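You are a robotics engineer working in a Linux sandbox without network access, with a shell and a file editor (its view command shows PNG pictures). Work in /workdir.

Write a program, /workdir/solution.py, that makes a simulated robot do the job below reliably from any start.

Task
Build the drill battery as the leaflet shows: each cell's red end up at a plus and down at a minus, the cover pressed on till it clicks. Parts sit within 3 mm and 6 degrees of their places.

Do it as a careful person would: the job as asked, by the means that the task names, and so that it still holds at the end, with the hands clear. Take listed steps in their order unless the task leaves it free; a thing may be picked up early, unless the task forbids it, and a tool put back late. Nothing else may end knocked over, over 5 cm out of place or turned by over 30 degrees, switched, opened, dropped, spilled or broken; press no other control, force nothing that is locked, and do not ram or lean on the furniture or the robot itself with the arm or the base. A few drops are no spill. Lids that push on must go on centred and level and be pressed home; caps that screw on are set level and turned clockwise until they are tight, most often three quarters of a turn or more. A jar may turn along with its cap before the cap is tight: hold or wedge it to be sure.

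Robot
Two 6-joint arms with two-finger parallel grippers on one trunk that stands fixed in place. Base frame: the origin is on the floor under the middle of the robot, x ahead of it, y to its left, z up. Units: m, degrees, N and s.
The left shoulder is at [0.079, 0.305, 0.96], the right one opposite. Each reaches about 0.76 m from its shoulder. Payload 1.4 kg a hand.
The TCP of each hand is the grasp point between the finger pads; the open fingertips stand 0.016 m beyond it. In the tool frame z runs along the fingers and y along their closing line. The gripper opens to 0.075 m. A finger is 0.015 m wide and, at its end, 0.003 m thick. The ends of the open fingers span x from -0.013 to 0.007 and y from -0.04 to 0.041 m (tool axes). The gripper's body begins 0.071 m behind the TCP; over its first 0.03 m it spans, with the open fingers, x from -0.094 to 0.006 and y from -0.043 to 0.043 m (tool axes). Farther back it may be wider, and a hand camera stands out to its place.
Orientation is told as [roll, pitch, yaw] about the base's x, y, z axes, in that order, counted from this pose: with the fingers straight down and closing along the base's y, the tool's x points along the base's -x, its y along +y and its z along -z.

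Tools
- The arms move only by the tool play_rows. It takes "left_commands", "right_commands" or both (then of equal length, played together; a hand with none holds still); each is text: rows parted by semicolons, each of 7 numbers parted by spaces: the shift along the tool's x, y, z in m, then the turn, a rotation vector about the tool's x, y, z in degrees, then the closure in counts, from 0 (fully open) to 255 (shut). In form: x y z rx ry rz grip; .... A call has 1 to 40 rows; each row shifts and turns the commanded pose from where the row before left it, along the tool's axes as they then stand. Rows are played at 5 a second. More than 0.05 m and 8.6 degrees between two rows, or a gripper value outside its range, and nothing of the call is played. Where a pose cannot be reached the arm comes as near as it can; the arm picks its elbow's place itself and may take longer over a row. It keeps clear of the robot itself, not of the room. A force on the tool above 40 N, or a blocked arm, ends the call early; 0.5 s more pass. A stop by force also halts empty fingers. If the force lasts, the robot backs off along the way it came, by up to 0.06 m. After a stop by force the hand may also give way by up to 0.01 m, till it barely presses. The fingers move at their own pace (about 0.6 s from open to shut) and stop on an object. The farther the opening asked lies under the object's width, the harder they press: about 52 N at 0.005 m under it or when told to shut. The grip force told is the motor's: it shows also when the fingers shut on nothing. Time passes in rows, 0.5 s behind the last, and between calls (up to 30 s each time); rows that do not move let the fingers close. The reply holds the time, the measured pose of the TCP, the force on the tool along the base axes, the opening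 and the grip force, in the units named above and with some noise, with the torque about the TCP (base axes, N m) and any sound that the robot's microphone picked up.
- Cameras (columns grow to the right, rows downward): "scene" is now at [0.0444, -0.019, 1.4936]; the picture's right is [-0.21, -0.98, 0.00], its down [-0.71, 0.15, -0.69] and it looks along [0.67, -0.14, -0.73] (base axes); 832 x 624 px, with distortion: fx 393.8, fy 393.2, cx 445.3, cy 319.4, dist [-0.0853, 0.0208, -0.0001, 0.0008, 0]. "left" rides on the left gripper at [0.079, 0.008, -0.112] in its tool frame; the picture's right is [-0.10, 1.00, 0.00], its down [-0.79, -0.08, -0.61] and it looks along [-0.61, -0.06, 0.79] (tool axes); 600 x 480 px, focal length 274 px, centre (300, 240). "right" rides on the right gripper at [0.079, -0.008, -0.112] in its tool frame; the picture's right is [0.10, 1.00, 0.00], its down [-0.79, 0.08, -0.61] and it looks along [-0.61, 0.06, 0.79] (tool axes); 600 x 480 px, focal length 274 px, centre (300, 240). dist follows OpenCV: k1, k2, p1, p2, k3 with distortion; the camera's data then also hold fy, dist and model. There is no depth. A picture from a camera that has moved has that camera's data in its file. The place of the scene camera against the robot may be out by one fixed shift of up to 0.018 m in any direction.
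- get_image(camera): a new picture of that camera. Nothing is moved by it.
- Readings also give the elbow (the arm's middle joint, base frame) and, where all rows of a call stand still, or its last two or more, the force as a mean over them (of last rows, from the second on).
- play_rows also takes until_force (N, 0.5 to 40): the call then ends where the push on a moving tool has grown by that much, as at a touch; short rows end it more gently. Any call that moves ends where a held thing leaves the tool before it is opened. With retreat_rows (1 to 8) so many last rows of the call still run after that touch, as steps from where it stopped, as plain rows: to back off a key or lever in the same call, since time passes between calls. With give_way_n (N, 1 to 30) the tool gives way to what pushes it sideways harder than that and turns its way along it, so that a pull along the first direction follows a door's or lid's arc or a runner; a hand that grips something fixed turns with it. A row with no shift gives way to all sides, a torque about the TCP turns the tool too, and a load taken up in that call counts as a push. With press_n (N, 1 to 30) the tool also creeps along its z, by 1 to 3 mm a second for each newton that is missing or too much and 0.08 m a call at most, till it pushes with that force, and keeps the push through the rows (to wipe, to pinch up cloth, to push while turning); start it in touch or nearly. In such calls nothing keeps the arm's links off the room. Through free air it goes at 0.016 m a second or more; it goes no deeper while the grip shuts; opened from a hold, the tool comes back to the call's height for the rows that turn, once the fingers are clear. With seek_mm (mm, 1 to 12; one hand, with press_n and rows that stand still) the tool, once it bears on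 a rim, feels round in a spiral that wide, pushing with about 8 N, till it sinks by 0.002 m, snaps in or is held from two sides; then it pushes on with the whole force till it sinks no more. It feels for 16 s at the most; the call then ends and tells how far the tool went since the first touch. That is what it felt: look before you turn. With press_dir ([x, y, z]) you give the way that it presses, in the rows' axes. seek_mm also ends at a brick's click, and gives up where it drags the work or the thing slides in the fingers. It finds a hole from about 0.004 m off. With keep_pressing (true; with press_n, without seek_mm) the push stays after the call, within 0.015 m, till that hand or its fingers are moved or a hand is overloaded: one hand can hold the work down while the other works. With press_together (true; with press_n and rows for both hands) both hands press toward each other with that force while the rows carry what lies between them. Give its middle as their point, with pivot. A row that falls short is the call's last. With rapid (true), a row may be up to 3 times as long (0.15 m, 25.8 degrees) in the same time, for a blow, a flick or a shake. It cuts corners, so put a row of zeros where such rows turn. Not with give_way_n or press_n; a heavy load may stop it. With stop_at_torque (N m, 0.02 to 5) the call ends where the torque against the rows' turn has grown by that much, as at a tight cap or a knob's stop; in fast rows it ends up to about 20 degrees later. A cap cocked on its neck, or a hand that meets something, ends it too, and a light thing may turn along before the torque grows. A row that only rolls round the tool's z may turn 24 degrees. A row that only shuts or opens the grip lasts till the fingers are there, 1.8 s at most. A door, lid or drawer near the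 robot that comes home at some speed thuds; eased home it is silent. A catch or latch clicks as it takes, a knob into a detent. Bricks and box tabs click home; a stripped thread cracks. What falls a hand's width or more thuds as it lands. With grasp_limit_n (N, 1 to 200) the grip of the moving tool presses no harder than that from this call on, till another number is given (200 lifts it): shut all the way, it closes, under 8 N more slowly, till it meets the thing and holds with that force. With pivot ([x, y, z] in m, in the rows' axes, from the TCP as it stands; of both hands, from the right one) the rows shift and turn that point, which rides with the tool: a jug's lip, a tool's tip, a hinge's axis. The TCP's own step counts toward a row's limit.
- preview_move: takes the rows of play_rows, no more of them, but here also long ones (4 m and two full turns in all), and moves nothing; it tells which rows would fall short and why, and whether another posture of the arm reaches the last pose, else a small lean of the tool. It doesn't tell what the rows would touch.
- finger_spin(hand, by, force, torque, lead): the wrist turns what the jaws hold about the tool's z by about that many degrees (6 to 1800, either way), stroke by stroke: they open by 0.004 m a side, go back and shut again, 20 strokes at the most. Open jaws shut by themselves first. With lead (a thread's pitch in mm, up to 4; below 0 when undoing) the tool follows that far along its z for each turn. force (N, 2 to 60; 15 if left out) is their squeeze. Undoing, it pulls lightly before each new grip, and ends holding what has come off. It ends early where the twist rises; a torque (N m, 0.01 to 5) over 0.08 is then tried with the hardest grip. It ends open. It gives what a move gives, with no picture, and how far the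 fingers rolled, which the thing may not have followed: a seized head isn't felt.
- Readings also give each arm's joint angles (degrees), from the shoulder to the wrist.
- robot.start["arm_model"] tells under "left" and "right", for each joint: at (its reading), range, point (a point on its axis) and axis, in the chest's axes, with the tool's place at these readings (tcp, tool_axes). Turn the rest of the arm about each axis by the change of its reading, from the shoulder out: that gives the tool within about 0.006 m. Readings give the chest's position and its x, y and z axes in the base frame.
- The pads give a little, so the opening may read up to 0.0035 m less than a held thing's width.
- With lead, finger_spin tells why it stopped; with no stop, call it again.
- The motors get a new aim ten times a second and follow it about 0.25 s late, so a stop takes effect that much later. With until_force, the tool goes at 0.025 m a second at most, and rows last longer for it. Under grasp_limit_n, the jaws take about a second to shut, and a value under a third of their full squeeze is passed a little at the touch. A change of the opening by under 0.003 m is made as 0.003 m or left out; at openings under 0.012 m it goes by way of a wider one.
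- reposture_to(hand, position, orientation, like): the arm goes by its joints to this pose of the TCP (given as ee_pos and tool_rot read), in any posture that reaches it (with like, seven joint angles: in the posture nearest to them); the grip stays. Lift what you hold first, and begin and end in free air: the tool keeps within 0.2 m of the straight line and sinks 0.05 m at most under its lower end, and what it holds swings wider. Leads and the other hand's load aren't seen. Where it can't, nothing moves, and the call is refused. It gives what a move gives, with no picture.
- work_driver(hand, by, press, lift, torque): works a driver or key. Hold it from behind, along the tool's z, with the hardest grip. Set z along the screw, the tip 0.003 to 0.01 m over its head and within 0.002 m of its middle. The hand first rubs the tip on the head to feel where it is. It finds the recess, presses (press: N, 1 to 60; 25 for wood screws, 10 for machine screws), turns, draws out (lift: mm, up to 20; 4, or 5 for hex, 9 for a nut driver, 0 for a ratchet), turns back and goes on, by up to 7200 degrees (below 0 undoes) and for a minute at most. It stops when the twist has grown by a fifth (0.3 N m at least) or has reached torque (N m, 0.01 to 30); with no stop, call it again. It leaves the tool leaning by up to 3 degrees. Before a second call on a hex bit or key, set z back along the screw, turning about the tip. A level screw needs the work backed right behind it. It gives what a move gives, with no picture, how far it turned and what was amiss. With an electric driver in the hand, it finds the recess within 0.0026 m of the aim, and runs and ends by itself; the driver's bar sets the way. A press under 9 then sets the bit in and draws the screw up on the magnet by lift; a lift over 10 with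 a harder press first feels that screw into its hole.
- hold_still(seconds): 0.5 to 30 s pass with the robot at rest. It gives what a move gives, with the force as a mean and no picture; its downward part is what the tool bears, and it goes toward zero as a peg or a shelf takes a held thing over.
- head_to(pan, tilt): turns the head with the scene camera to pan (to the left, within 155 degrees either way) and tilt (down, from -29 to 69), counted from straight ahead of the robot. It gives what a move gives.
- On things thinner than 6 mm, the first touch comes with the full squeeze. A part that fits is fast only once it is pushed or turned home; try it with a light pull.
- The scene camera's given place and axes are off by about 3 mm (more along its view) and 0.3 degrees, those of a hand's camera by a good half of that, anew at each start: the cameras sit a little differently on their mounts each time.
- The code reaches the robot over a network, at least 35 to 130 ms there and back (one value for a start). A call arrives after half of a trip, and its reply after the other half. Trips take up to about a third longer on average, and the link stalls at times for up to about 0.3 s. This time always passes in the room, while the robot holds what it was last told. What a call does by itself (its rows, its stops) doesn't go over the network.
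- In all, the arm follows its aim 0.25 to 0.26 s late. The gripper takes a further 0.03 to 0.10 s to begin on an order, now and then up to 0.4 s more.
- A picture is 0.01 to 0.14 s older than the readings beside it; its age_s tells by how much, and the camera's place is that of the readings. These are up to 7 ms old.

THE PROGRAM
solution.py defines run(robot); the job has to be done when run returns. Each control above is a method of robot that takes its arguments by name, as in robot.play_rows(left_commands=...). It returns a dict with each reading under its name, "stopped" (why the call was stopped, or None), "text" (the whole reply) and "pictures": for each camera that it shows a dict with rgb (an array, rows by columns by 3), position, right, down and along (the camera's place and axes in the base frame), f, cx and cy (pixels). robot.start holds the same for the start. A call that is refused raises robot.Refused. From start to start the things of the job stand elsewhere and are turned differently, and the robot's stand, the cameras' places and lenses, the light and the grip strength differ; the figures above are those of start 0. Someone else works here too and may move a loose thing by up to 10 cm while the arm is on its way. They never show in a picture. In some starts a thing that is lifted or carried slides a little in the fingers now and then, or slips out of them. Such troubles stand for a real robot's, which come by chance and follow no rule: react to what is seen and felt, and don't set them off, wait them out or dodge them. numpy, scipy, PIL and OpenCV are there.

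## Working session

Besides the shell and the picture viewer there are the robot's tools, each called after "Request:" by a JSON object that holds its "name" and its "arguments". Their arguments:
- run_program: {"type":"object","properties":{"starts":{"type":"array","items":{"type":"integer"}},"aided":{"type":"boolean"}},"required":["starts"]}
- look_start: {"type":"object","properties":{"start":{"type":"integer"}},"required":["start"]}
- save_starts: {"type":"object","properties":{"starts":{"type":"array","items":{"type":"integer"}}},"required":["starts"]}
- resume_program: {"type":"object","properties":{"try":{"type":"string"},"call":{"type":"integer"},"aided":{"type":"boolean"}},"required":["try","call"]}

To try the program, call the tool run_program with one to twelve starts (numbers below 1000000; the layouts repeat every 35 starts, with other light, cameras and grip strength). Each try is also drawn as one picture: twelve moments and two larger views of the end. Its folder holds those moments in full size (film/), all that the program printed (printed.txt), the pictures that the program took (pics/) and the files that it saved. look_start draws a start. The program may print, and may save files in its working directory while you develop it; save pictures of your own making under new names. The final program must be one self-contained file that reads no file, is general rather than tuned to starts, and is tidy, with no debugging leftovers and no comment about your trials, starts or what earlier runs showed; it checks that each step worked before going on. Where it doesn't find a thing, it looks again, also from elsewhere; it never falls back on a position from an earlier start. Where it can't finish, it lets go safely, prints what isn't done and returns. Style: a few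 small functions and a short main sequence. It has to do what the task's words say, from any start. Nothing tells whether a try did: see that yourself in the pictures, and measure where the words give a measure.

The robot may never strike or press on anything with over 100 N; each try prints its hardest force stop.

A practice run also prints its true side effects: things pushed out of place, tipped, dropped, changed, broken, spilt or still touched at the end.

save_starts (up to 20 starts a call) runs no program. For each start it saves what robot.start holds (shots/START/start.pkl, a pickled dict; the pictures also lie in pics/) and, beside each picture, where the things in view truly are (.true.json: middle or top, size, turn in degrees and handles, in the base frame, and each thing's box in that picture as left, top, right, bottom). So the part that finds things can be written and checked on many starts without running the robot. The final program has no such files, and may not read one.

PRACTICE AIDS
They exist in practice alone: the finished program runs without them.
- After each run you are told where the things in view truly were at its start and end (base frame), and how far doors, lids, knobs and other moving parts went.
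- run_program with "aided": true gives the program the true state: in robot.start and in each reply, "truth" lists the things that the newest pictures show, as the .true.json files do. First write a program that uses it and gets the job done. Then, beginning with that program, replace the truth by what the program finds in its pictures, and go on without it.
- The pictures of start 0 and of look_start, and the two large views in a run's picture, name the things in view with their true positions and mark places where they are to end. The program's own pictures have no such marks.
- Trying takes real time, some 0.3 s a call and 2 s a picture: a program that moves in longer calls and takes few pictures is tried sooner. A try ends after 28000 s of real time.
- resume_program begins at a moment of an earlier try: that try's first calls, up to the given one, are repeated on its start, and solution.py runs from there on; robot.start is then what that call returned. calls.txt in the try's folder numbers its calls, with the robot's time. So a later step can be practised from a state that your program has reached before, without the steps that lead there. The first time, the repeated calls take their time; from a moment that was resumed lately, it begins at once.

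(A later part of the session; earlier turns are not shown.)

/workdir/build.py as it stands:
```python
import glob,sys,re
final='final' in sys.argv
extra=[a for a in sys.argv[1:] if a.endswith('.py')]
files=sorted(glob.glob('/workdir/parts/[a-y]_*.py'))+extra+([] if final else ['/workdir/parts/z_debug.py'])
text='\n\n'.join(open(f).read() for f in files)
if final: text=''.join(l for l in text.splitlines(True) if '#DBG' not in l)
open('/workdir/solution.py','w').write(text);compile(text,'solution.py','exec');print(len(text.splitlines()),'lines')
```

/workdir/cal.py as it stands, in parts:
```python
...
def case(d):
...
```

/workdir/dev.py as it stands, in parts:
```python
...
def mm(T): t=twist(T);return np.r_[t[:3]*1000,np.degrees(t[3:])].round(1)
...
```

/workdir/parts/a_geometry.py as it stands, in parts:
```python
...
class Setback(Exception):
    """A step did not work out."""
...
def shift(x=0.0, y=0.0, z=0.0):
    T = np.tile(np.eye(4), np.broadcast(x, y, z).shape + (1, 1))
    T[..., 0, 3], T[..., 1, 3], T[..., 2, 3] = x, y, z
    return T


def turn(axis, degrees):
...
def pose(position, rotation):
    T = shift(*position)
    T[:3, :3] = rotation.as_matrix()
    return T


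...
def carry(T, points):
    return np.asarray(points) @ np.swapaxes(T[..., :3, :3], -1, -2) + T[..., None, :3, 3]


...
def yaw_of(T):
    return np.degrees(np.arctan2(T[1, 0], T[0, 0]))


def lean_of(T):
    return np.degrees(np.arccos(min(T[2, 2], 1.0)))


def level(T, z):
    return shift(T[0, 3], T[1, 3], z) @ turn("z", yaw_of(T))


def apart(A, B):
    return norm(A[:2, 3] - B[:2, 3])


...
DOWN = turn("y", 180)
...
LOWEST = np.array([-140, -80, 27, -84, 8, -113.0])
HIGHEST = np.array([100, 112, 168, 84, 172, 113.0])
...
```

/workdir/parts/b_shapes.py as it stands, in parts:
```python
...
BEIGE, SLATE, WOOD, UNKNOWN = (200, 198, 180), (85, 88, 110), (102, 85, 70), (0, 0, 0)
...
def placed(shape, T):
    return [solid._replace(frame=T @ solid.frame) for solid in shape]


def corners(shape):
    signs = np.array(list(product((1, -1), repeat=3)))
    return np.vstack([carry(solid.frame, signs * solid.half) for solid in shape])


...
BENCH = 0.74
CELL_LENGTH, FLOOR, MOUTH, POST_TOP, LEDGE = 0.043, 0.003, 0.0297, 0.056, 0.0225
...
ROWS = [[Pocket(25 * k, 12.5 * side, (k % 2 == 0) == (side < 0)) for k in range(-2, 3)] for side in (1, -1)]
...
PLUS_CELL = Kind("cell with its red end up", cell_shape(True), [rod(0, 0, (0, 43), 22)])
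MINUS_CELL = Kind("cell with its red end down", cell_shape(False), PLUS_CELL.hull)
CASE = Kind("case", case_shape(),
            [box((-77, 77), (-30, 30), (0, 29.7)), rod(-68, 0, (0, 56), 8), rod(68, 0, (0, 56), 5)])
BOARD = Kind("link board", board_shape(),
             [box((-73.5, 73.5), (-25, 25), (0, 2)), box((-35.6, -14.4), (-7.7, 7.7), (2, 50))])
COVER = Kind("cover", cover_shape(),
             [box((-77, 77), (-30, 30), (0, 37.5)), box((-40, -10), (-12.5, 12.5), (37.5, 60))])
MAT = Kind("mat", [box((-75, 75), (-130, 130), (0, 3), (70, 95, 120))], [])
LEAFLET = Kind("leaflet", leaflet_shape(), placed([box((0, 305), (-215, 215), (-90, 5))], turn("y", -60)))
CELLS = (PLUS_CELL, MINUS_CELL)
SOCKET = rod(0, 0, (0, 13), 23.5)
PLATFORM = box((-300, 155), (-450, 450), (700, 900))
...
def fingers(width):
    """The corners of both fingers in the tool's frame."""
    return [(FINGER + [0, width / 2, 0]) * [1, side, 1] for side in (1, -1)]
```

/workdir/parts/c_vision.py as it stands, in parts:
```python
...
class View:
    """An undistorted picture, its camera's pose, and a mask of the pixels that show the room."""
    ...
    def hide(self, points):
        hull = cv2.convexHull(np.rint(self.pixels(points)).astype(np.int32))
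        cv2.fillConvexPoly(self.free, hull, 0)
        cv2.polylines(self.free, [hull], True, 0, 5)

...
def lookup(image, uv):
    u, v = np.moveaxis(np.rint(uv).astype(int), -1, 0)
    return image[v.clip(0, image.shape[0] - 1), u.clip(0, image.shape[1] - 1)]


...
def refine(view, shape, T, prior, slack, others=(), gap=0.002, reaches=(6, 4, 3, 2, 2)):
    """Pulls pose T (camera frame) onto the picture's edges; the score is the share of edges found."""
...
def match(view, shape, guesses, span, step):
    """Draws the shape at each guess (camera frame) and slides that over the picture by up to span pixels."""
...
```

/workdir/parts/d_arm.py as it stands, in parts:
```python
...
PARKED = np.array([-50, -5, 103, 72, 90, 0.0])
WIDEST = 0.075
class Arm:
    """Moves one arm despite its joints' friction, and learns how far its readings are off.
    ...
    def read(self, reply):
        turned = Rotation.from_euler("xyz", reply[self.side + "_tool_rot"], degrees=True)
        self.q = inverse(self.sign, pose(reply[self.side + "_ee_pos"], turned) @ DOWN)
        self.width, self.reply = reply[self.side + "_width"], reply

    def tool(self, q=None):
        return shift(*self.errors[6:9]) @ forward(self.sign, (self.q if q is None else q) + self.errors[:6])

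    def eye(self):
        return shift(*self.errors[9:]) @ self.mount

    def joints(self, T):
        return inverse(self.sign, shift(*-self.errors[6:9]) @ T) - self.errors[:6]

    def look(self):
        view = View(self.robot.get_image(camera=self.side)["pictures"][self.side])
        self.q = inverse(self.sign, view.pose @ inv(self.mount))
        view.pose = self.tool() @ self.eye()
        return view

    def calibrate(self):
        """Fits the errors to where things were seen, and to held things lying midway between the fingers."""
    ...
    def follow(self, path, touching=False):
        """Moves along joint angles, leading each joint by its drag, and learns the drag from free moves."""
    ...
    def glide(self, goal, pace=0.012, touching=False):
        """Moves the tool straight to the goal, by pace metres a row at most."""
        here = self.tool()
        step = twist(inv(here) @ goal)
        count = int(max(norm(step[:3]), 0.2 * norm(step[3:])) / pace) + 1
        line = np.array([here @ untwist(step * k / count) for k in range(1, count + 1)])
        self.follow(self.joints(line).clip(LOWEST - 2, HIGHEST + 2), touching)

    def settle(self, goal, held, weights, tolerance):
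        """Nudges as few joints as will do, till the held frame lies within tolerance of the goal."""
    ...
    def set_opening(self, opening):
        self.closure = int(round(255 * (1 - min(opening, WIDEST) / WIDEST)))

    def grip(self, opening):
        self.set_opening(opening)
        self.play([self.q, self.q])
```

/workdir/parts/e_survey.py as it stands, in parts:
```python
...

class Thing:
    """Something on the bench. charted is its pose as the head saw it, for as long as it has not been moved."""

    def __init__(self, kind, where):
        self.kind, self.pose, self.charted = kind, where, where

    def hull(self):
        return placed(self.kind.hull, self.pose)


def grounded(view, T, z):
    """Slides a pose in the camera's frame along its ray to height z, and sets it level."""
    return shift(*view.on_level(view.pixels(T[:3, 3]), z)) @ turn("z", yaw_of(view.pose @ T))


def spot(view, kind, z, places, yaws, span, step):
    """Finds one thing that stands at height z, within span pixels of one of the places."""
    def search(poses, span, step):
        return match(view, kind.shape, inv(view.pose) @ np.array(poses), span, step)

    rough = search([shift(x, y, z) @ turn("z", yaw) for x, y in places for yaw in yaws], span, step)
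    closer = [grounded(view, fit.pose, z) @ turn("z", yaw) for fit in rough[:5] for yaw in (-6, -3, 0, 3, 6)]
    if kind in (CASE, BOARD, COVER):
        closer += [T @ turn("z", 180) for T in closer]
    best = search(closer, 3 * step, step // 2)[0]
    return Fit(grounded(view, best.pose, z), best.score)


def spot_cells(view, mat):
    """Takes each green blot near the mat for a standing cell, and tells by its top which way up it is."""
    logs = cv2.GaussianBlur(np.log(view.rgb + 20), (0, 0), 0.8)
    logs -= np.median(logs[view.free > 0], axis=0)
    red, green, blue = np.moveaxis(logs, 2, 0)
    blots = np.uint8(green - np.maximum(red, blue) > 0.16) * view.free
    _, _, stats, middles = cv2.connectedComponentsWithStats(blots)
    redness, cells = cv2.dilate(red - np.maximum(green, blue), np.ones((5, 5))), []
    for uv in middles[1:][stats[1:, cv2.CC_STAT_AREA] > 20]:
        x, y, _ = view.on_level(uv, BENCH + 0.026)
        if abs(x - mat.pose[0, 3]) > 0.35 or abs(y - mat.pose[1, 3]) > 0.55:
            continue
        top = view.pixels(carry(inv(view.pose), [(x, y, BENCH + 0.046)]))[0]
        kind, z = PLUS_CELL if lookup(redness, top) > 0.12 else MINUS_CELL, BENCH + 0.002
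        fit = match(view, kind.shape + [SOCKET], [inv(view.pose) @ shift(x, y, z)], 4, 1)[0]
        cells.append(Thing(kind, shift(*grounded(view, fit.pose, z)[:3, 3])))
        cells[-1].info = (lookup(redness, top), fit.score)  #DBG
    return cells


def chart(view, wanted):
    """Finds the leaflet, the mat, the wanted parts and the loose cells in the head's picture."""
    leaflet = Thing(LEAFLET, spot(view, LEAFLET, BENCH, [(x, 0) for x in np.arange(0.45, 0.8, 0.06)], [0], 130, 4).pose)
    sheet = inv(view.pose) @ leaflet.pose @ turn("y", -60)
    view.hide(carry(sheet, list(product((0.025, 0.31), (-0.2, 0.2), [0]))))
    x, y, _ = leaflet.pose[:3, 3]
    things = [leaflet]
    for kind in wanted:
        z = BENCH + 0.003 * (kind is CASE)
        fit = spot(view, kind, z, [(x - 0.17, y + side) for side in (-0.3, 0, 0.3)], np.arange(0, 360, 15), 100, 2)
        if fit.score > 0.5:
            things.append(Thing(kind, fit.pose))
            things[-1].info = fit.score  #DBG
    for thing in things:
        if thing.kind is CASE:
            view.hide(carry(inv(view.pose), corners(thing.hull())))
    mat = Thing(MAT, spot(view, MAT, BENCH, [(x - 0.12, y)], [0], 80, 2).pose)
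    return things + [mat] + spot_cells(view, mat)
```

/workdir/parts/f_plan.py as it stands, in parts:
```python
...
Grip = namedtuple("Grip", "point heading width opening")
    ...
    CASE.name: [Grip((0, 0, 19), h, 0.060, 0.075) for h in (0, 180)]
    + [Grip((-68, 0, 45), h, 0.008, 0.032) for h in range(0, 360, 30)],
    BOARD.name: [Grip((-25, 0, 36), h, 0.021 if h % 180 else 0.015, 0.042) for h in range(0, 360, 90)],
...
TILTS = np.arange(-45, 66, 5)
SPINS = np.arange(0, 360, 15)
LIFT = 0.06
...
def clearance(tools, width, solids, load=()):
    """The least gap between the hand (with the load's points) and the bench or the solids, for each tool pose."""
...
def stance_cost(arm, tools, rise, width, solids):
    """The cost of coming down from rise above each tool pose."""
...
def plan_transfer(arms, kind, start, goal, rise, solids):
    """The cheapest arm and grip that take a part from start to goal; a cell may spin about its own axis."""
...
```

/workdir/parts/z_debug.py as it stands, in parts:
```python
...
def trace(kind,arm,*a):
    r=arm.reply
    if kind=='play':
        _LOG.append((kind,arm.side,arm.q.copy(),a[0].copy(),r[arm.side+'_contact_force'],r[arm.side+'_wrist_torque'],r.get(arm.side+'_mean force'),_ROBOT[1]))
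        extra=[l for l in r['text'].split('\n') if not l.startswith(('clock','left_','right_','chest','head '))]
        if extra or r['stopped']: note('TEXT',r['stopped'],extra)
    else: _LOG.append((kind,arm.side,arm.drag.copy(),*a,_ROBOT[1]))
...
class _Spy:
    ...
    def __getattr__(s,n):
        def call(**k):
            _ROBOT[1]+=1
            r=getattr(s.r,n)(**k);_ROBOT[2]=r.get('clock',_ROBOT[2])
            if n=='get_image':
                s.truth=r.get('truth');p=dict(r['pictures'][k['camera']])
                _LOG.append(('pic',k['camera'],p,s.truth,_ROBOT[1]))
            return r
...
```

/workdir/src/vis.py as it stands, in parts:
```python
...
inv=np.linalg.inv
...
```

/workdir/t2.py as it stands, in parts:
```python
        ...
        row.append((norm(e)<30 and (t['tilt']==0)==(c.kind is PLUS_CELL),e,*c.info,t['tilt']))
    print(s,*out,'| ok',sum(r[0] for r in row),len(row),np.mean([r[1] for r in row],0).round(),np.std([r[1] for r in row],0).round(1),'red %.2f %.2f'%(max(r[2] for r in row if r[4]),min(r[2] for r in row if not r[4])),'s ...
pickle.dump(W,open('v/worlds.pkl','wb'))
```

```bash
cd /workdir && python - <<'E'
p='parts/f_plan.py';s=open(p).read()
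s=s.replace("+ [Grip((-68, 0, 45), h, 0.008, 0.032) for h in range(0, 360, 30)],","+ [Grip((x, 0, 45), h, width, 0.032) for x, width in ((-68, 0.008), (68, 0.005)) for h in range(0, 360, 30)],")
open(p,'w').write(s)
p='parts/e_survey.py';s=open(p).read()
a=s.index('class Thing');b=s.index('def grounded')
s=s[:a]+'''class Thing:
    """Something on the bench, with the parts fitted to it.

    charted is its pose as the head saw it, for as long as it has not been touched.
    """

    def __init__(self, kind, where=None):
        self.kind, self.pose, self.charted, self.parts = kind, where, where, []

    def hull(self):
        return placed(self.kind.hull + [s for kind, seat in self.parts for s in placed(kind.hull, seat)], self.pose)

    def shape(self):
        return self.kind.shape + [solid for kind, seat in self.parts for solid in placed(kind.shape, seat)]


'''+s[b:]
s=s.replace("def spot(view, kind, z,","def spot(view, shape, z,").replace("match(view, kind.shape, inv(view.pose) @ np.array(poses)","match(view, shape, inv(view.pose) @ np.array(poses)")
s=s.replace("    if kind in (CASE, BOARD, COVER):\n","    if len(yaws) > 1:\n")
s=s[:s.index('def chart')]+'''def chart(view, parts):
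    """Finds the given parts in the head's picture; returns those found, the leaflet, the mat and the loose cells."""
    places = [(x, 0) for x in np.arange(0.45, 0.8, 0.06)]
    leaflet = Thing(LEAFLET, spot(view, LEAFLET.shape, BENCH, places, [0], 130, 4).pose)
    sheet = inv(view.pose) @ leaflet.pose @ turn("y", -60)
    view.hide(carry(sheet, list(product((0.025, 0.31), (-0.2, 0.2), [0]))))
    x, y, _ = leaflet.pose[:3, 3]
    places, found = [(x - 0.17, y + side) for side in (-0.3, 0, 0.3)], []
    for part in parts:
        fit = spot(view, part.shape(), BENCH + 0.003 * (part.kind is CASE), places, range(0, 360, 15), 100, 2)
        note("chart", part.kind.name, round(fit.score, 2), mm(fit.pose))  #DBG
        if fit.score > 0.5:
            part.pose = part.charted = fit.pose
            found.append(part)
        if part in found and part.kind is CASE:
            for solid in part.hull():
                view.hide(carry(inv(view.pose), corners([solid])))
    mat = Thing(MAT, spot(view, MAT.shape, BENCH, [(x - 0.12, y)], [0], 80, 2).pose)
    return found + [leaflet, mat] + spot_cells(view, mat)
'''
s=s.replace("        cells[-1].info = (lookup(redness, top), fit.score)  #DBG\n","")
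open(p,'w').write(s)
E
cat > parts/g_job.py <<'E'
# ---------------------------------------------------------------- the job

Fitting = namedtuple("Fitting", "clear gates release weights")
CELL_FITTING = Fitting(0.066, (0.031,), 0.016, np.array([1000, 1000, 350, 25, 25, 2]))
FITTINGS = {
    CASE.name: Fitting(0.05, (), -0.002, np.array([300, 300, 300, 25, 25, 20])),
    BOARD.name: Fitting(0.04, (0.014,), -0.002, np.array([1000, 1000, 350, 20, 40, 68])),
    COVER.name: Fitting(0.09, (0.042, 0.03, 0.011), -0.002, np.array([1000, 1000, 350, 35, 45, 68])),
}
BOARD_SEAT, COVER_SEAT = shift(z=FLOOR + CELL_LENGTH), shift(z=LEDGE)
LOOSE = (0.02, 0.02, 0.02, 0.1, 0.1, 0.1)


def seat_of(pocket):
    return shift(pocket.x / 1000, pocket.y / 1000, FLOOR)


def unknown(solids, T):
    return [solid._replace(colour=UNKNOWN) for solid in placed(solids, T)]


class Job:
    def __init__(self, robot):
        self.robot = robot
        self.arms = [Arm(robot, side) for side in ("left", "right")]
        self.case, self.board, self.cover = Thing(CASE), Thing(BOARD), Thing(COVER)
        self.things = []

    def solids(self, *left_out):
        return [PLATFORM] + [solid for thing in self.things if thing not in left_out for solid in thing.hull()]

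    # ------------------------------------------------------------ moving

    def travel(self, arm, goal, load=()):
        """Swings the arm to joint angles, arching as high as it takes to clear everything."""
        count = int(np.abs((goal - arm.q) * [1.5, 1.5, 1.5, 1, 1, 1]).max() / 5) + 3
        share = (1 - np.cos(np.linspace(0, np.pi, count + 1)[1:, None])) / 2
        for arch in (0, 3, 6, 10, 15, 22, 30):
            path = arm.q + share * (goal - arm.q) - arch * np.sin(np.pi * share) ** 0.6 * [0, 1, 0, -0.7, 0, 0]
            path = path.clip(LOWEST - 2, HIGHEST + 2)
            gaps = clearance(arm.tool(np.vstack([arm.q, path])), arm.width, self.solids(), load)
            if gaps.min() > min(0.02, gaps[0] - 0.002, gaps[-1] - 0.002):
                break
        note("travel", arm.side, "arch", arch, "gap %.3f" % gaps.min(), goal.round())  #DBG
        arm.follow(path)

    def park(self, arms):
        for arm in arms:
            if np.abs(arm.q - PARKED).max() > 5:
                self.travel(arm, PARKED)

    def go(self, arm, goal, load=()):
        self.park([other for other in self.arms if other is not arm])
        self.travel(arm, arm.joints(goal), load)

    # ------------------------------------------------------------ looking

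    def survey(self):
        self.park(self.arms)
        self.robot.head_to(pan=0, tilt=56)
        view = View(self.robot.get_image(camera="scene")["pictures"]["scene"])
        self.things = chart(view, [self.case, self.board, self.cover])
        note("survey", [(t.kind.name[-6:], (t.pose[:2, 3] * 1000).round().tolist()) for t in self.things])  #DBG

    def sight(self, arm, view, thing, span=24, load=()):
        """Finds a thing that stands on the bench in the hand's picture, and renews its pose."""
        round_ = thing.kind in CELLS
        socket = [SOCKET] * round_
        prior = inv(view.pose) @ thing.pose
        free = view.free.copy()
        for points in fingers(arm.width) + [PALM] + list(load):
            view.hide(carry(inv(arm.eye()), points))
        guesses = [prior] if round_ or span < 20 else prior @ turn("z", np.array([-6, -3, 0, 3, 6]))
        rough = match(view, thing.shape() + socket, guesses, span, 2 if round_ else 3)
        if not rough:
            return False
        slack = (0.02, 0.02, 0.003, 0.025, 0.025, 0.001) if round_ else LOOSE
        others = unknown(thing.shape()[len(thing.kind.shape):], rough[0].pose)
        fit = refine(view, thing.kind.shape + socket, rough[0].pose, prior, slack, others, 0.001 if round_ else 0.002)
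        keep("fit", thing.kind.name, view.free, fit, rough[0], thing.parts[:], socket)  #DBG
        view.free = free
        note("sight", thing.kind.name, "%.2f %.2f" % (rough[0].score, fit.score), mm(inv(prior) @ fit.pose))  #DBG
        if fit.score < 0.3:
            return False
        sway = 0.05 if round_ else 0.015
        known, across = (thing.pose, 1) if thing.charted is None else (thing.charted, 0.005)
        spread = [across, across, 0.003, sway, sway, 9 if round_ else 8 * across]
        arm.sightings.append((arm.q, fit.pose, level(known, BENCH + 0.002), spread))
        arm.calibrate()
        view.pose = arm.tool() @ arm.eye()
        thing.pose = view.pose @ fit.pose
        if round_:
            top = carry(thing.pose, [(0, 0, 0.038)])[0]
            thing.pose = shift(*top) @ turn("z", yaw_of(thing.pose)) @ shift(z=-0.038)
        return True

    def in_hand(self, arm, view, thing, held):
        """The pose of the held thing in the tool's frame, as the hand's picture shows it."""
        round_ = thing.kind in CELLS
        prior = inv(arm.eye()) @ held
        free = view.free.copy()
        for points in [] if round_ else fingers(arm.width) + [PALM]:
            view.hide(carry(inv(arm.eye()), points))
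        rough = match(view, thing.shape(), [prior], 20, 2 if round_ else 3)[0]
        slack = (0.01, 0.01, 0.01, 0.04, 0.04, 0.001) if round_ else LOOSE
        fit = refine(view, thing.kind.shape, rough.pose, prior, slack, gap=0.001 if round_ else 0.002)
        keep("fit", thing.kind.name, view.free, fit, rough, thing.parts[:], [])  #DBG
        view.free = free
        note("held", thing.kind.name, "%.2f %.2f" % (rough.score, fit.score), mm(inv(prior) @ fit.pose))  #DBG
        if fit.score < 0.25:
            raise Setback("the %s is not seen in the hand" % thing.kind.name)
        return arm.eye() @ fit.pose

    def get_bearings(self, arm):
        """Looks at the case and at one more part, to learn how far the arm's readings are off."""
        near = min((self.board, self.cover), key=lambda part: apart(part.pose, arm.tool(PARKED)))
        for thing in (near, self.case):
            tools = shift(*thing.pose[:2, 3], BENCH + 0.125) @ turn("z", SPINS)[:, None] @ turn("y", -TILTS) @ DOWN
            cost = stance_cost(arm, tools, 0.02, WIDEST, self.solids()) + (TILTS / 35) ** 2
            self.go(arm, tools[np.unravel_index(cost.argmin(), cost.shape)])
            self.sight(arm, arm.look(), thing, span=60)
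        note("errors", arm.side, arm.errors * np.repeat([1, 1000], 6))  #DBG

    # ------------------------------------------------------------ handling

    def take(self, thing, plan):
        """Picks a thing up; returns its pose in the tool's frame."""
        arm = plan.arm
        if not arm.sightings:
            self.get_bearings(arm)
        thing.pose = plan.start
        arm.set_opening(plan.grip.opening)
        self.go(arm, shift(z=LIFT) @ thing.pose @ plan.grasp)
        if not self.sight(arm, arm.look(), thing, span=40):
            raise Setback("the %s is not where it was" % thing.kind.name)
        arm.glide(shift(z=0.028) @ thing.pose @ plan.grasp)
        if not self.sight(arm, arm.look(), thing):
            raise Setback("the %s is not where it was" % thing.kind.name)
        arm.glide(thing.pose @ plan.grasp, 0.008)
        arm.settle(thing.pose @ plan.grasp, np.eye(4), np.array([500, 700, 500, 25, 25, 25]), 1.5)
        held = inv(arm.tool()) @ thing.pose
        note("grasp", mm(inv(plan.grasp) @ inv(held)))  #DBG
        arm.grip(0)
        note("width", arm.width)  #DBG
        self.things.remove(thing)
        thing.charted = None
        arm.glide(shift(z=LIFT) @ arm.tool())
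        return held

    def aim_at(self, arm, thing, held, seat):
        """Looks at the held thing and the case together; returns the thing's pose in the tool's frame."""
        view = arm.look()
        held = self.in_hand(arm, view, thing, held)
        found = inv(arm.eye()) @ held
        if not self.sight(arm, view, self.case, 18, [carry(held, corners([solid])) for solid in thing.kind.hull]):
            raise Setback("the case is not where it was")
        if thing.kind in CELLS:
            arm.centrings.append(found @ [0, 0, 0.038, 1])
        held = arm.eye() @ found
        note("aim", mm(inv(self.case.pose @ seat) @ arm.tool() @ held))  #DBG
        return held

    def fit(self, thing, seat, plan):
        arm, fitting = plan.arm, FITTINGS.get(thing.kind.name, CELL_FITTING)
        seat = seat @ turn("z", yaw_of(inv(self.case.pose @ seat) @ plan.goal))
        held = self.take(thing, plan)

        def over(height):
            return self.case.pose @ seat @ shift(z=height)

        self.go(arm, over(fitting.clear) @ inv(held), [carry(held, corners(thing.kind.hull))])
        held = self.aim_at(arm, thing, held, seat)
        for attempt in range(4):
            for gate in fitting.gates:
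                arm.glide(over(gate) @ inv(held), 0.008)
                held = self.aim_at(arm, thing, held, seat)
                arm.settle(over(gate), held, fitting.weights, 1.0)
                note("gate", mm(inv(over(0)) @ arm.tool() @ held))  #DBG
            arm.glide(over(fitting.release) @ inv(held), 0.004, touching=True)
            short = (inv(over(fitting.release)) @ arm.tool() @ held)[2, 3]
            note("down", mm(inv(over(0)) @ arm.tool() @ held), arm.reply[arm.side + "_contact_force"])  #DBG
            self.aim_at(arm, thing, held, seat)  #DBG
            if short < 0.006:
                break
        arm.grip(plan.grip.width + 0.01)
        self.case.charted = None
        self.case.parts.append((thing.kind, seat))
        arm.glide(shift(z=0.04) @ arm.tool())
        self.sight(arm, arm.look(), self.case, 18)

    def fill(self, row):
        for pocket in row:
            kind, seat = PLUS_CELL if pocket.plus else MINUS_CELL, seat_of(pocket)
            goal = self.case.pose @ seat @ shift(z=CELL_FITTING.release)
            options = [(plan_transfer(self.arms, kind, cell.pose, goal, 0.05, self.solids(cell)), cell)
                       for cell in self.things if cell.kind is kind]
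            plan, cell = min(options, key=lambda option: option[0].cost)
            note("== pocket", pocket, plan.arm.side, "cost %.1f" % plan.cost, "tilt %.0f" % (180 - lean_of(plan.grasp)))  #DBG
            self.fit(cell, seat, plan)

    def add(self, part, seat):
        plan = plan_transfer(self.arms, part.kind, part.pose, self.case.pose @ seat,
                             FITTINGS[part.kind.name].clear, self.solids(part))
        note("==", part.kind.name, plan.arm.side, "cost %.1f" % plan.cost, plan.grip, "tilt %.0f" % (180 - lean_of(plan.grasp)))  #DBG
        self.fit(part, seat, plan)


def run(robot):
    job = Job(robot)
    job.survey()
    for row in ROWS:
        job.fill(row)
    job.add(job.board, BOARD_SEAT)
    job.add(job.cover, COVER_SEAT)
    job.park(job.arms)
E
cat >> parts/b_shapes.py <<'E'


PALM = np.array(list(product((-0.094, 0.012), (-0.055, 0.055), (-0.062, -0.1))))
E
sed -i 's/if not l.startswith((.clock.,.left_.,.right_.,.chest.,.head .))\]/if not l.startswith(("clock","left_","right_","chest","head ","left joints","right joints"))]/' parts/z_debug.py
cat >> dev.py <<'E'
def note(*a): pass
def keep(*a): pass
def trace(*a): pass
E
python build.py
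```

```text
920 lines
```

Request:
{"name": "run_program", "arguments": {"starts": [8], "aided": true}}

```text
start 8: the program crashed; ended at 134 s after 88 calls; force stops 0; side effects: bp cell5 is still touched; picture: runs/010_start8/film.png
truly, at the start (base frame, m): battery case middle [0.447, -0.089, 0.771], turned -128.0 degrees; battery cell middle [0.35, 0.235, 0.761], turned -70.0 degrees; battery cell middle [0.475, 0.13, 0.765], turned 90.0 degrees; battery cell middle [0.475, 0.075, 0.765], turned 90.0 degrees; battery cell middle [0.615, 0.192, 0.761], turned -98.0 degrees; battery cell middle [0.588, 0.132, 0.761], turned -177.0 degrees; battery cell middle [0.454, -0.296, 0.765], turned 89.0 degrees; battery cell middle [0.453, -0.351, 0.765], turned 89.0 degrees; battery cell middle [0.452, -0.406, 0.765], turned 89.0 degrees; battery cell middle [0.514, -0.297, 0.765], turned 89.0 degrees; battery cell middle [0.603, -0.345, 0.761], turned -71.0 degrees; link board middle [0.365, 0.084, 0.765], turned -81.0 degrees; battery cover middle [0.373, -0.357, 0.77], turned -93.0 degrees; cell block middle [0.483, -0.351, 0.748], turned -91.0 degrees; small grindstone middle [0.44, 0.625, 0.748], turned -90.0 degrees; tool rest middle [0.54, 0.642, 0.786], turned -90.0 degrees
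truly, at the end (base frame, m): battery case middle [0.465, -0.077, 0.771], turned -126.0 degrees; battery cell middle [0.35, 0.235, 0.761], turned -70.0 degrees; battery cell middle [0.475, 0.13, 0.765], turned 90.0 degrees; battery cell middle [0.475, 0.075, 0.765], turned 90.0 degrees; battery cell middle [0.615, 0.192, 0.761], turned -98.0 degrees; battery cell middle [0.588, 0.132, 0.761], turned -177.0 degrees; battery cell middle [0.457, -0.109, 0.795], turned 141.0 degrees; battery cell middle [0.475, -0.084, 0.768], turned -141.0 degrees; battery cell middle [0.49, -0.064, 0.768], turned 82.0 degrees; battery cell middle [0.603, -0.345, 0.761], turned -71.0 degrees; link board middle [0.365, 0.084, 0.765], turned -81.0 degrees; battery cover middle [0.373, -0.357, 0.77], turned -93.0 degrees; cell block middle [0.483, -0.351, 0.748], turned -91.0 degrees; cell block middle [0.505, 0.13, 0.748], turned -90.0 degrees; leaflet middle [0.719, -0.071, 0.873], turned -90.0 degrees; small grindstone middle [0.44, 0.625, 0.748], turned -90.0 degrees
Traceback (most recent call last):
  File "solution.py", line 916, in run
    try: _run(_ROBOT[0])
         ~~~~^^^^^^^^^^^
  File "solution.py", line 880, in run
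    job.fill(row)
    ~~~~~~~~^^^^^
  File "solution.py", line 867, in fill
    self.fit(cell, seat, plan)
    ~~~~~~~~^^^^^^^^^^^^^^^^^^
  File "solution.py", line 844, in fit
    held = self.aim_at(arm, thing, held, seat)
  File "solution.py", line 824, in aim_at
    raise Setback("the case is not where it was")
<run_path>.Setback: the case is not where it was

During handling of the above exception, another exception occurred:

Traceback (most recent call last):
  File "solution.py", line 920, in run
    _pickle.dump(_LOG,open('log.pkl','wb'))
    ~~~~~~~~~~~~^^^^^^^^^^^^^^^^^^^^^^^^^^^
_pickle.PicklingError: Can't pickle <class '<run_path>.Fit'>: import of module '<run_path>' failed
```

```bash
cd /workdir && ls . parts runs && cat parts/a_geometry.py parts/b_shapes.py
```

```text
.:
build.py
cal.py
cal2.py
cal3.py
dev.py
kin0.py
mlog.py
mont.py
old
parts
pics
runs
shots
solution.py
src
start0
stats.py
t1.py
t2.py
t3.py
t4.py
truths.py
v
x_survey.py

parts:
a_geometry.py
b_shapes.py
c_vision.py
d_arm.py
e_survey.py
f_plan.py
g_job.py
z_debug.py

runs:
002_start1
003_start0
004_start0
005_start18
006_start0
006_start3
006_start7
007_start18
008_start0
008_start1
008_start2
008_start3
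008_start4
008_start5
008_start6
008_start7
008_start8
008_start9
009_start11
009_start13
009_start14
009_start15
009_start17
009_start18
009_start19
010_start8
"""Builds the drill battery: two rows of cells, the link board, then the cover.

Poses are 4 x 4 matrices in metres; angles are in degrees; the parts' sizes are in millimetres.
"""
from collections import namedtuple
from itertools import product

import cv2
import numpy as np
from numpy.linalg import inv, norm
from scipy.optimize import least_squares
from scipy.spatial.transform import Rotation


class Setback(Exception):
    """A step did not work out."""


# ---------------------------------------------------------------- geometry

def shift(x=0.0, y=0.0, z=0.0):
    T = np.tile(np.eye(4), np.broadcast(x, y, z).shape + (1, 1))
    T[..., 0, 3], T[..., 1, 3], T[..., 2, 3] = x, y, z
    return T


def turn(axis, degrees):
    i, j = {"x": (1, 2), "y": (2, 0), "z": (0, 1)}[axis]
    angle = np.radians(degrees)
    T = np.tile(np.eye(4), np.shape(angle) + (1, 1))
    T[..., i, i] = T[..., j, j] = np.cos(angle)
    T[..., j, i], T[..., i, j] = np.sin(angle), -np.sin(angle)
    return T


def pose(position, rotation):
    T = shift(*position)
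    T[:3, :3] = rotation.as_matrix()
    return T


def twist(T):
    """A pose as six numbers: shift, then rotation vector in radians."""
    return np.concatenate([T[..., :3, 3], Rotation.from_matrix(T[..., :3, :3]).as_rotvec()], -1)


def untwist(six):
    return pose(six[:3], Rotation.from_rotvec(six[3:]))


def carry(T, points):
    return np.asarray(points) @ np.swapaxes(T[..., :3, :3], -1, -2) + T[..., None, :3, 3]


def unit(v):
    return v / (norm(v, axis=-1, keepdims=True) + 1e-12)


def yaw_of(T):
    return np.degrees(np.arctan2(T[1, 0], T[0, 0]))


def lean_of(T):
    return np.degrees(np.arccos(min(T[2, 2], 1.0)))


def level(T, z):
    return shift(T[0, 3], T[1, 3], z) @ turn("z", yaw_of(T))


def apart(A, B):
    return norm(A[:2, 3] - B[:2, 3])


# ---------------------------------------------------------------- kinematics

DOWN = turn("y", 180)
WRIST_TO_TCP = shift(0.044, 0, 0.1663)
LOWEST = np.array([-140, -80, 27, -84, 8, -113.0])
HIGHEST = np.array([100, 112, 168, 84, 172, 113.0])


def forward(sign, q):
    """The tool's pose for joint angles q of the left (sign 1) or right (sign -1) arm."""
    q = np.moveaxis(q, -1, 0)
    return (shift(0.06, 0.3 * sign, 0.96) @ turn("z", -sign * q[0]) @ shift(0.02) @ turn("y", q[1])
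            @ shift(z=0.264) @ turn("y", q[2] - 90) @ shift(0.245, 0, 0.06) @ turn("y", q[3] - 90)
            @ shift(z=-0.074) @ turn("x", sign * (q[4] - 90)) @ turn("z", sign * q[5]) @ DOWN @ WRIST_TO_TCP)


def inverse(sign, T):
    """Joint angles for tool poses; a pose beyond reach gets a stretched elbow."""
    x, y, z = np.moveaxis((T @ inv(WRIST_TO_TCP))[..., :3, 3] - [0.06, 0.3 * sign, 0.96], -1, 0)
    swing = np.degrees(np.arctan2(y, x))
    M = turn("z", -swing) @ T @ DOWN
    pitch = np.arctan2(M[..., 0, 2], M[..., 2, 2])
    out, up = np.hypot(x, y) - 0.02 + 0.074 * np.sin(pitch), z + 0.074 * np.cos(pitch)
    upper, fore = 0.264, np.hypot(0.245, 0.06)
    bend = np.arccos(np.clip((out ** 2 + up ** 2 - upper ** 2 - fore ** 2) / (2 * upper * fore), -1, 1))
    shoulder = np.arctan2(out, up) - np.arctan2(fore * np.sin(bend), upper + fore * np.cos(bend))
    elbow = bend + np.arctan2(0.06, 0.245)
    side = np.pi / 2 - sign * np.arcsin(np.clip(M[..., 1, 2], -1, 1))
    roll = sign * np.arctan2(M[..., 1, 0], M[..., 1, 1])
    angles = [np.radians(-sign * swing), shoulder, elbow, pitch + np.pi - shoulder - elbow, side, roll]
    return np.degrees(np.stack(angles, -1))
# ---------------------------------------------------------------- shapes

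Solid = namedtuple("Solid", "round frame half colour")

BLACK, PIT, GREY, SILVER = (36, 36, 40), (12, 12, 14), (65, 66, 70), (150, 150, 158)
WHITE, RED, GREEN, ORANGE = (190, 190, 195), (165, 35, 30), (22, 90, 38), (180, 80, 35)
BEIGE, SLATE, WOOD, UNKNOWN = (200, 198, 180), (85, 88, 110), (102, 85, 70), (0, 0, 0)


def box(x, y, z, colour=UNKNOWN):
    low, high = np.array([x, y, z]).T / 1000
    return Solid(False, shift(*(low + high) / 2), np.abs(high - low) / 2, colour)


def rod(x, y, z, width, colour=UNKNOWN, lying=0):
    frame = shift(*np.array([x, y, np.mean(z)]) / 1000) @ turn("x", lying)
    return Solid(True, frame, np.array([width, width, z[1] - z[0]]) / 2000, colour)


def placed(shape, T):
    return [solid._replace(frame=T @ solid.frame) for solid in shape]


def corners(shape):
    signs = np.array(list(product((1, -1), repeat=3)))
    return np.vstack([carry(solid.frame, signs * solid.half) for solid in shape])


def distance(points, solid):
    """How far each point lies outside the solid."""
    local = np.abs((points - solid.frame[:3, 3]) @ solid.frame[:3, :3])
    if solid.round:
        local[..., 0], local[..., 1] = np.hypot(local[..., 0], local[..., 1]), -1
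    over = local - solid.half
    return norm(over.clip(0), axis=-1) + over.max(-1).clip(None, 0)


BENCH = 0.74
CELL_LENGTH, FLOOR, MOUTH, POST_TOP, LEDGE = 0.043, 0.003, 0.0297, 0.056, 0.0225

Pocket = namedtuple("Pocket", "x y plus")
ROWS = [[Pocket(25 * k, 12.5 * side, (k % 2 == 0) == (side < 0)) for k in range(-2, 3)] for side in (1, -1)]


def case_shape():
    """The red post stands at -x, the white one at +x."""
    shape = [box((-61.8, 61.8), (-24.5, 24.5), (0, 3.6), PIT), box((-61.8, 61.8), (-0.6, 0.6), (0, 28.7), PIT),
             rod(-68, 0, (29.7, 54.9), 8, RED), rod(68, 0, (29.7, 54.9), 5.1, (250, 250, 250))]
    shape += [box((x - 0.6, x + 0.6), (-24.5, 24.5), (0, 28.7), PIT) for x in (-37.5, -12.5, 12.5, 37.5)]
    for s in (1, -1):
        shape += [box((-77, 77), (s * 24.5, s * 30), (0, 22.5), BLACK),
                  box((s * 61.8, s * 77), (-30, 30), (0, 22.5), BLACK),
                  box((-74.2, 74.2), (s * 24.5, s * 27.1), (22.5, 29.7), BLACK),
                  box((s * 61.8, s * 74.2), (-27.1, 27.1), (22.5, 29.7), BLACK),
                  box((-61.8, 61.8), (s * 24.49, s * 24.5), (0, 29.69), PIT),
                  box((s * 61.79, s * 61.8), (-24.5, 24.5), (0, 29.69), PIT)]
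    for x, y, plus in ROWS[0] + ROWS[1]:
        shape += [rod(x, 30.4 * np.sign(y), (12.95, 13.05), 15, RED if plus else WHITE, lying=90),
                  rod(x, y, (3.65, 3.75), 18.4, (110, 20, 20) if plus else GREY)]
    return shape


def cell_shape(red_up):
    if red_up:
        return [rod(0, 0, (1, 42), 22, GREEN), rod(0, 0, (34, 41), 22.3, RED),
                rod(0, 0, (42.7, 42.8), 20, RED), rod(0, 0, (42.9, 43), 9, SILVER)]
    return [rod(0, 0, (9, 42), 22, GREEN), rod(0, 0, (2, 9), 22.3, RED), rod(0, 0, (42.9, 43), 20, SILVER)]


def board_shape():
    shape = [box((-73.5, 73.5), (-25, 25), (0, 2), ORANGE), box((-35.6, -14.4), (-7.7, 7.7), (2, 48.3), BLACK),
             rod(-68, 0, (2, 2.1), 9, (70, 58, 45)), rod(68, 0, (2, 2.1), 6, (70, 58, 45))]
    shape += [box((x - 4.1, x + 4.1), (-17.1, 17.1), (2, 2.1), WHITE) for x in (-50, 0, 25, 50)]
    return shape + [box((-31, -19), (s * 7.7, s * 8.2), (31.8, 47.2), (200, 130, 30)) for s in (1, -1)]


def cover_shape():
    return [box((-77, 77), (-30, 30), (0, 37.5), BEIGE), box((-40, -10), (-12.5, 12.5), (37.5, 60), BEIGE),
            box((-36.5, -13.5), (-9, 9), (60, 60.1), (70, 68, 55)),
            box((4.1, 63.6), (-16.8, 16.8), (37.5, 37.6), SLATE)]


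def leaflet_shape():
    """The leaning sheet with its drawings; the origin lies in the middle of its front foot."""
    drawings = [(170, 217, 106, 195), (162, 227, 6, 96), (167, 223, -93, -4), (157, 230, -192, -104),
                (22, 97, 105, 195), (27, 120, -45, 93), (41, 97, -195, -57)]
    sheet = [box((0, 302), (-210, 210), (-2, 0), (170, 160, 150))]
    return placed(sheet + [box(d[:2], d[2:], (0, 1), GREY) for d in drawings], turn("y", -60))


Kind = namedtuple("Kind", "name shape hull")
PLUS_CELL = Kind("cell with its red end up", cell_shape(True), [rod(0, 0, (0, 43), 22)])
MINUS_CELL = Kind("cell with its red end down", cell_shape(False), PLUS_CELL.hull)
CASE = Kind("case", case_shape(),
            [box((-77, 77), (-30, 30), (0, 29.7)), rod(-68, 0, (0, 56), 8), rod(68, 0, (0, 56), 5)])
BOARD = Kind("link board", board_shape(),
             [box((-73.5, 73.5), (-25, 25), (0, 2)), box((-35.6, -14.4), (-7.7, 7.7), (2, 50))])
COVER = Kind("cover", cover_shape(),
             [box((-77, 77), (-30, 30), (0, 37.5)), box((-40, -10), (-12.5, 12.5), (37.5, 60))])
MAT = Kind("mat", [box((-75, 75), (-130, 130), (0, 3), (70, 95, 120))], [])
LEAFLET = Kind("leaflet", leaflet_shape(), placed([box((0, 305), (-215, 215), (-90, 5))], turn("y", -60)))
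CELLS = (PLUS_CELL, MINUS_CELL)
SOCKET = rod(0, 0, (0, 13), 23.5)
PLATFORM = box((-300, 155), (-450, 450), (700, 900))

FINGER = np.array([(7, 0, 16), (7, 3, 16), (-8, 0, 16), (-8, 3, 16), (8, 0, -60), (8, 22, -52), (4, 26, -70),
                   (-68, 0, -70), (-68, 8, -70), (-68, 0, -36), (-68, 8, -36)]) / 1000


def fingers(width):
    """The corners of both fingers in the tool's frame."""
    return [(FINGER + [0, width / 2, 0]) * [1, side, 1] for side in (1, -1)]


PALM = np.array(list(product((-0.094, 0.012), (-0.055, 0.055), (-0.062, -0.1))))
```

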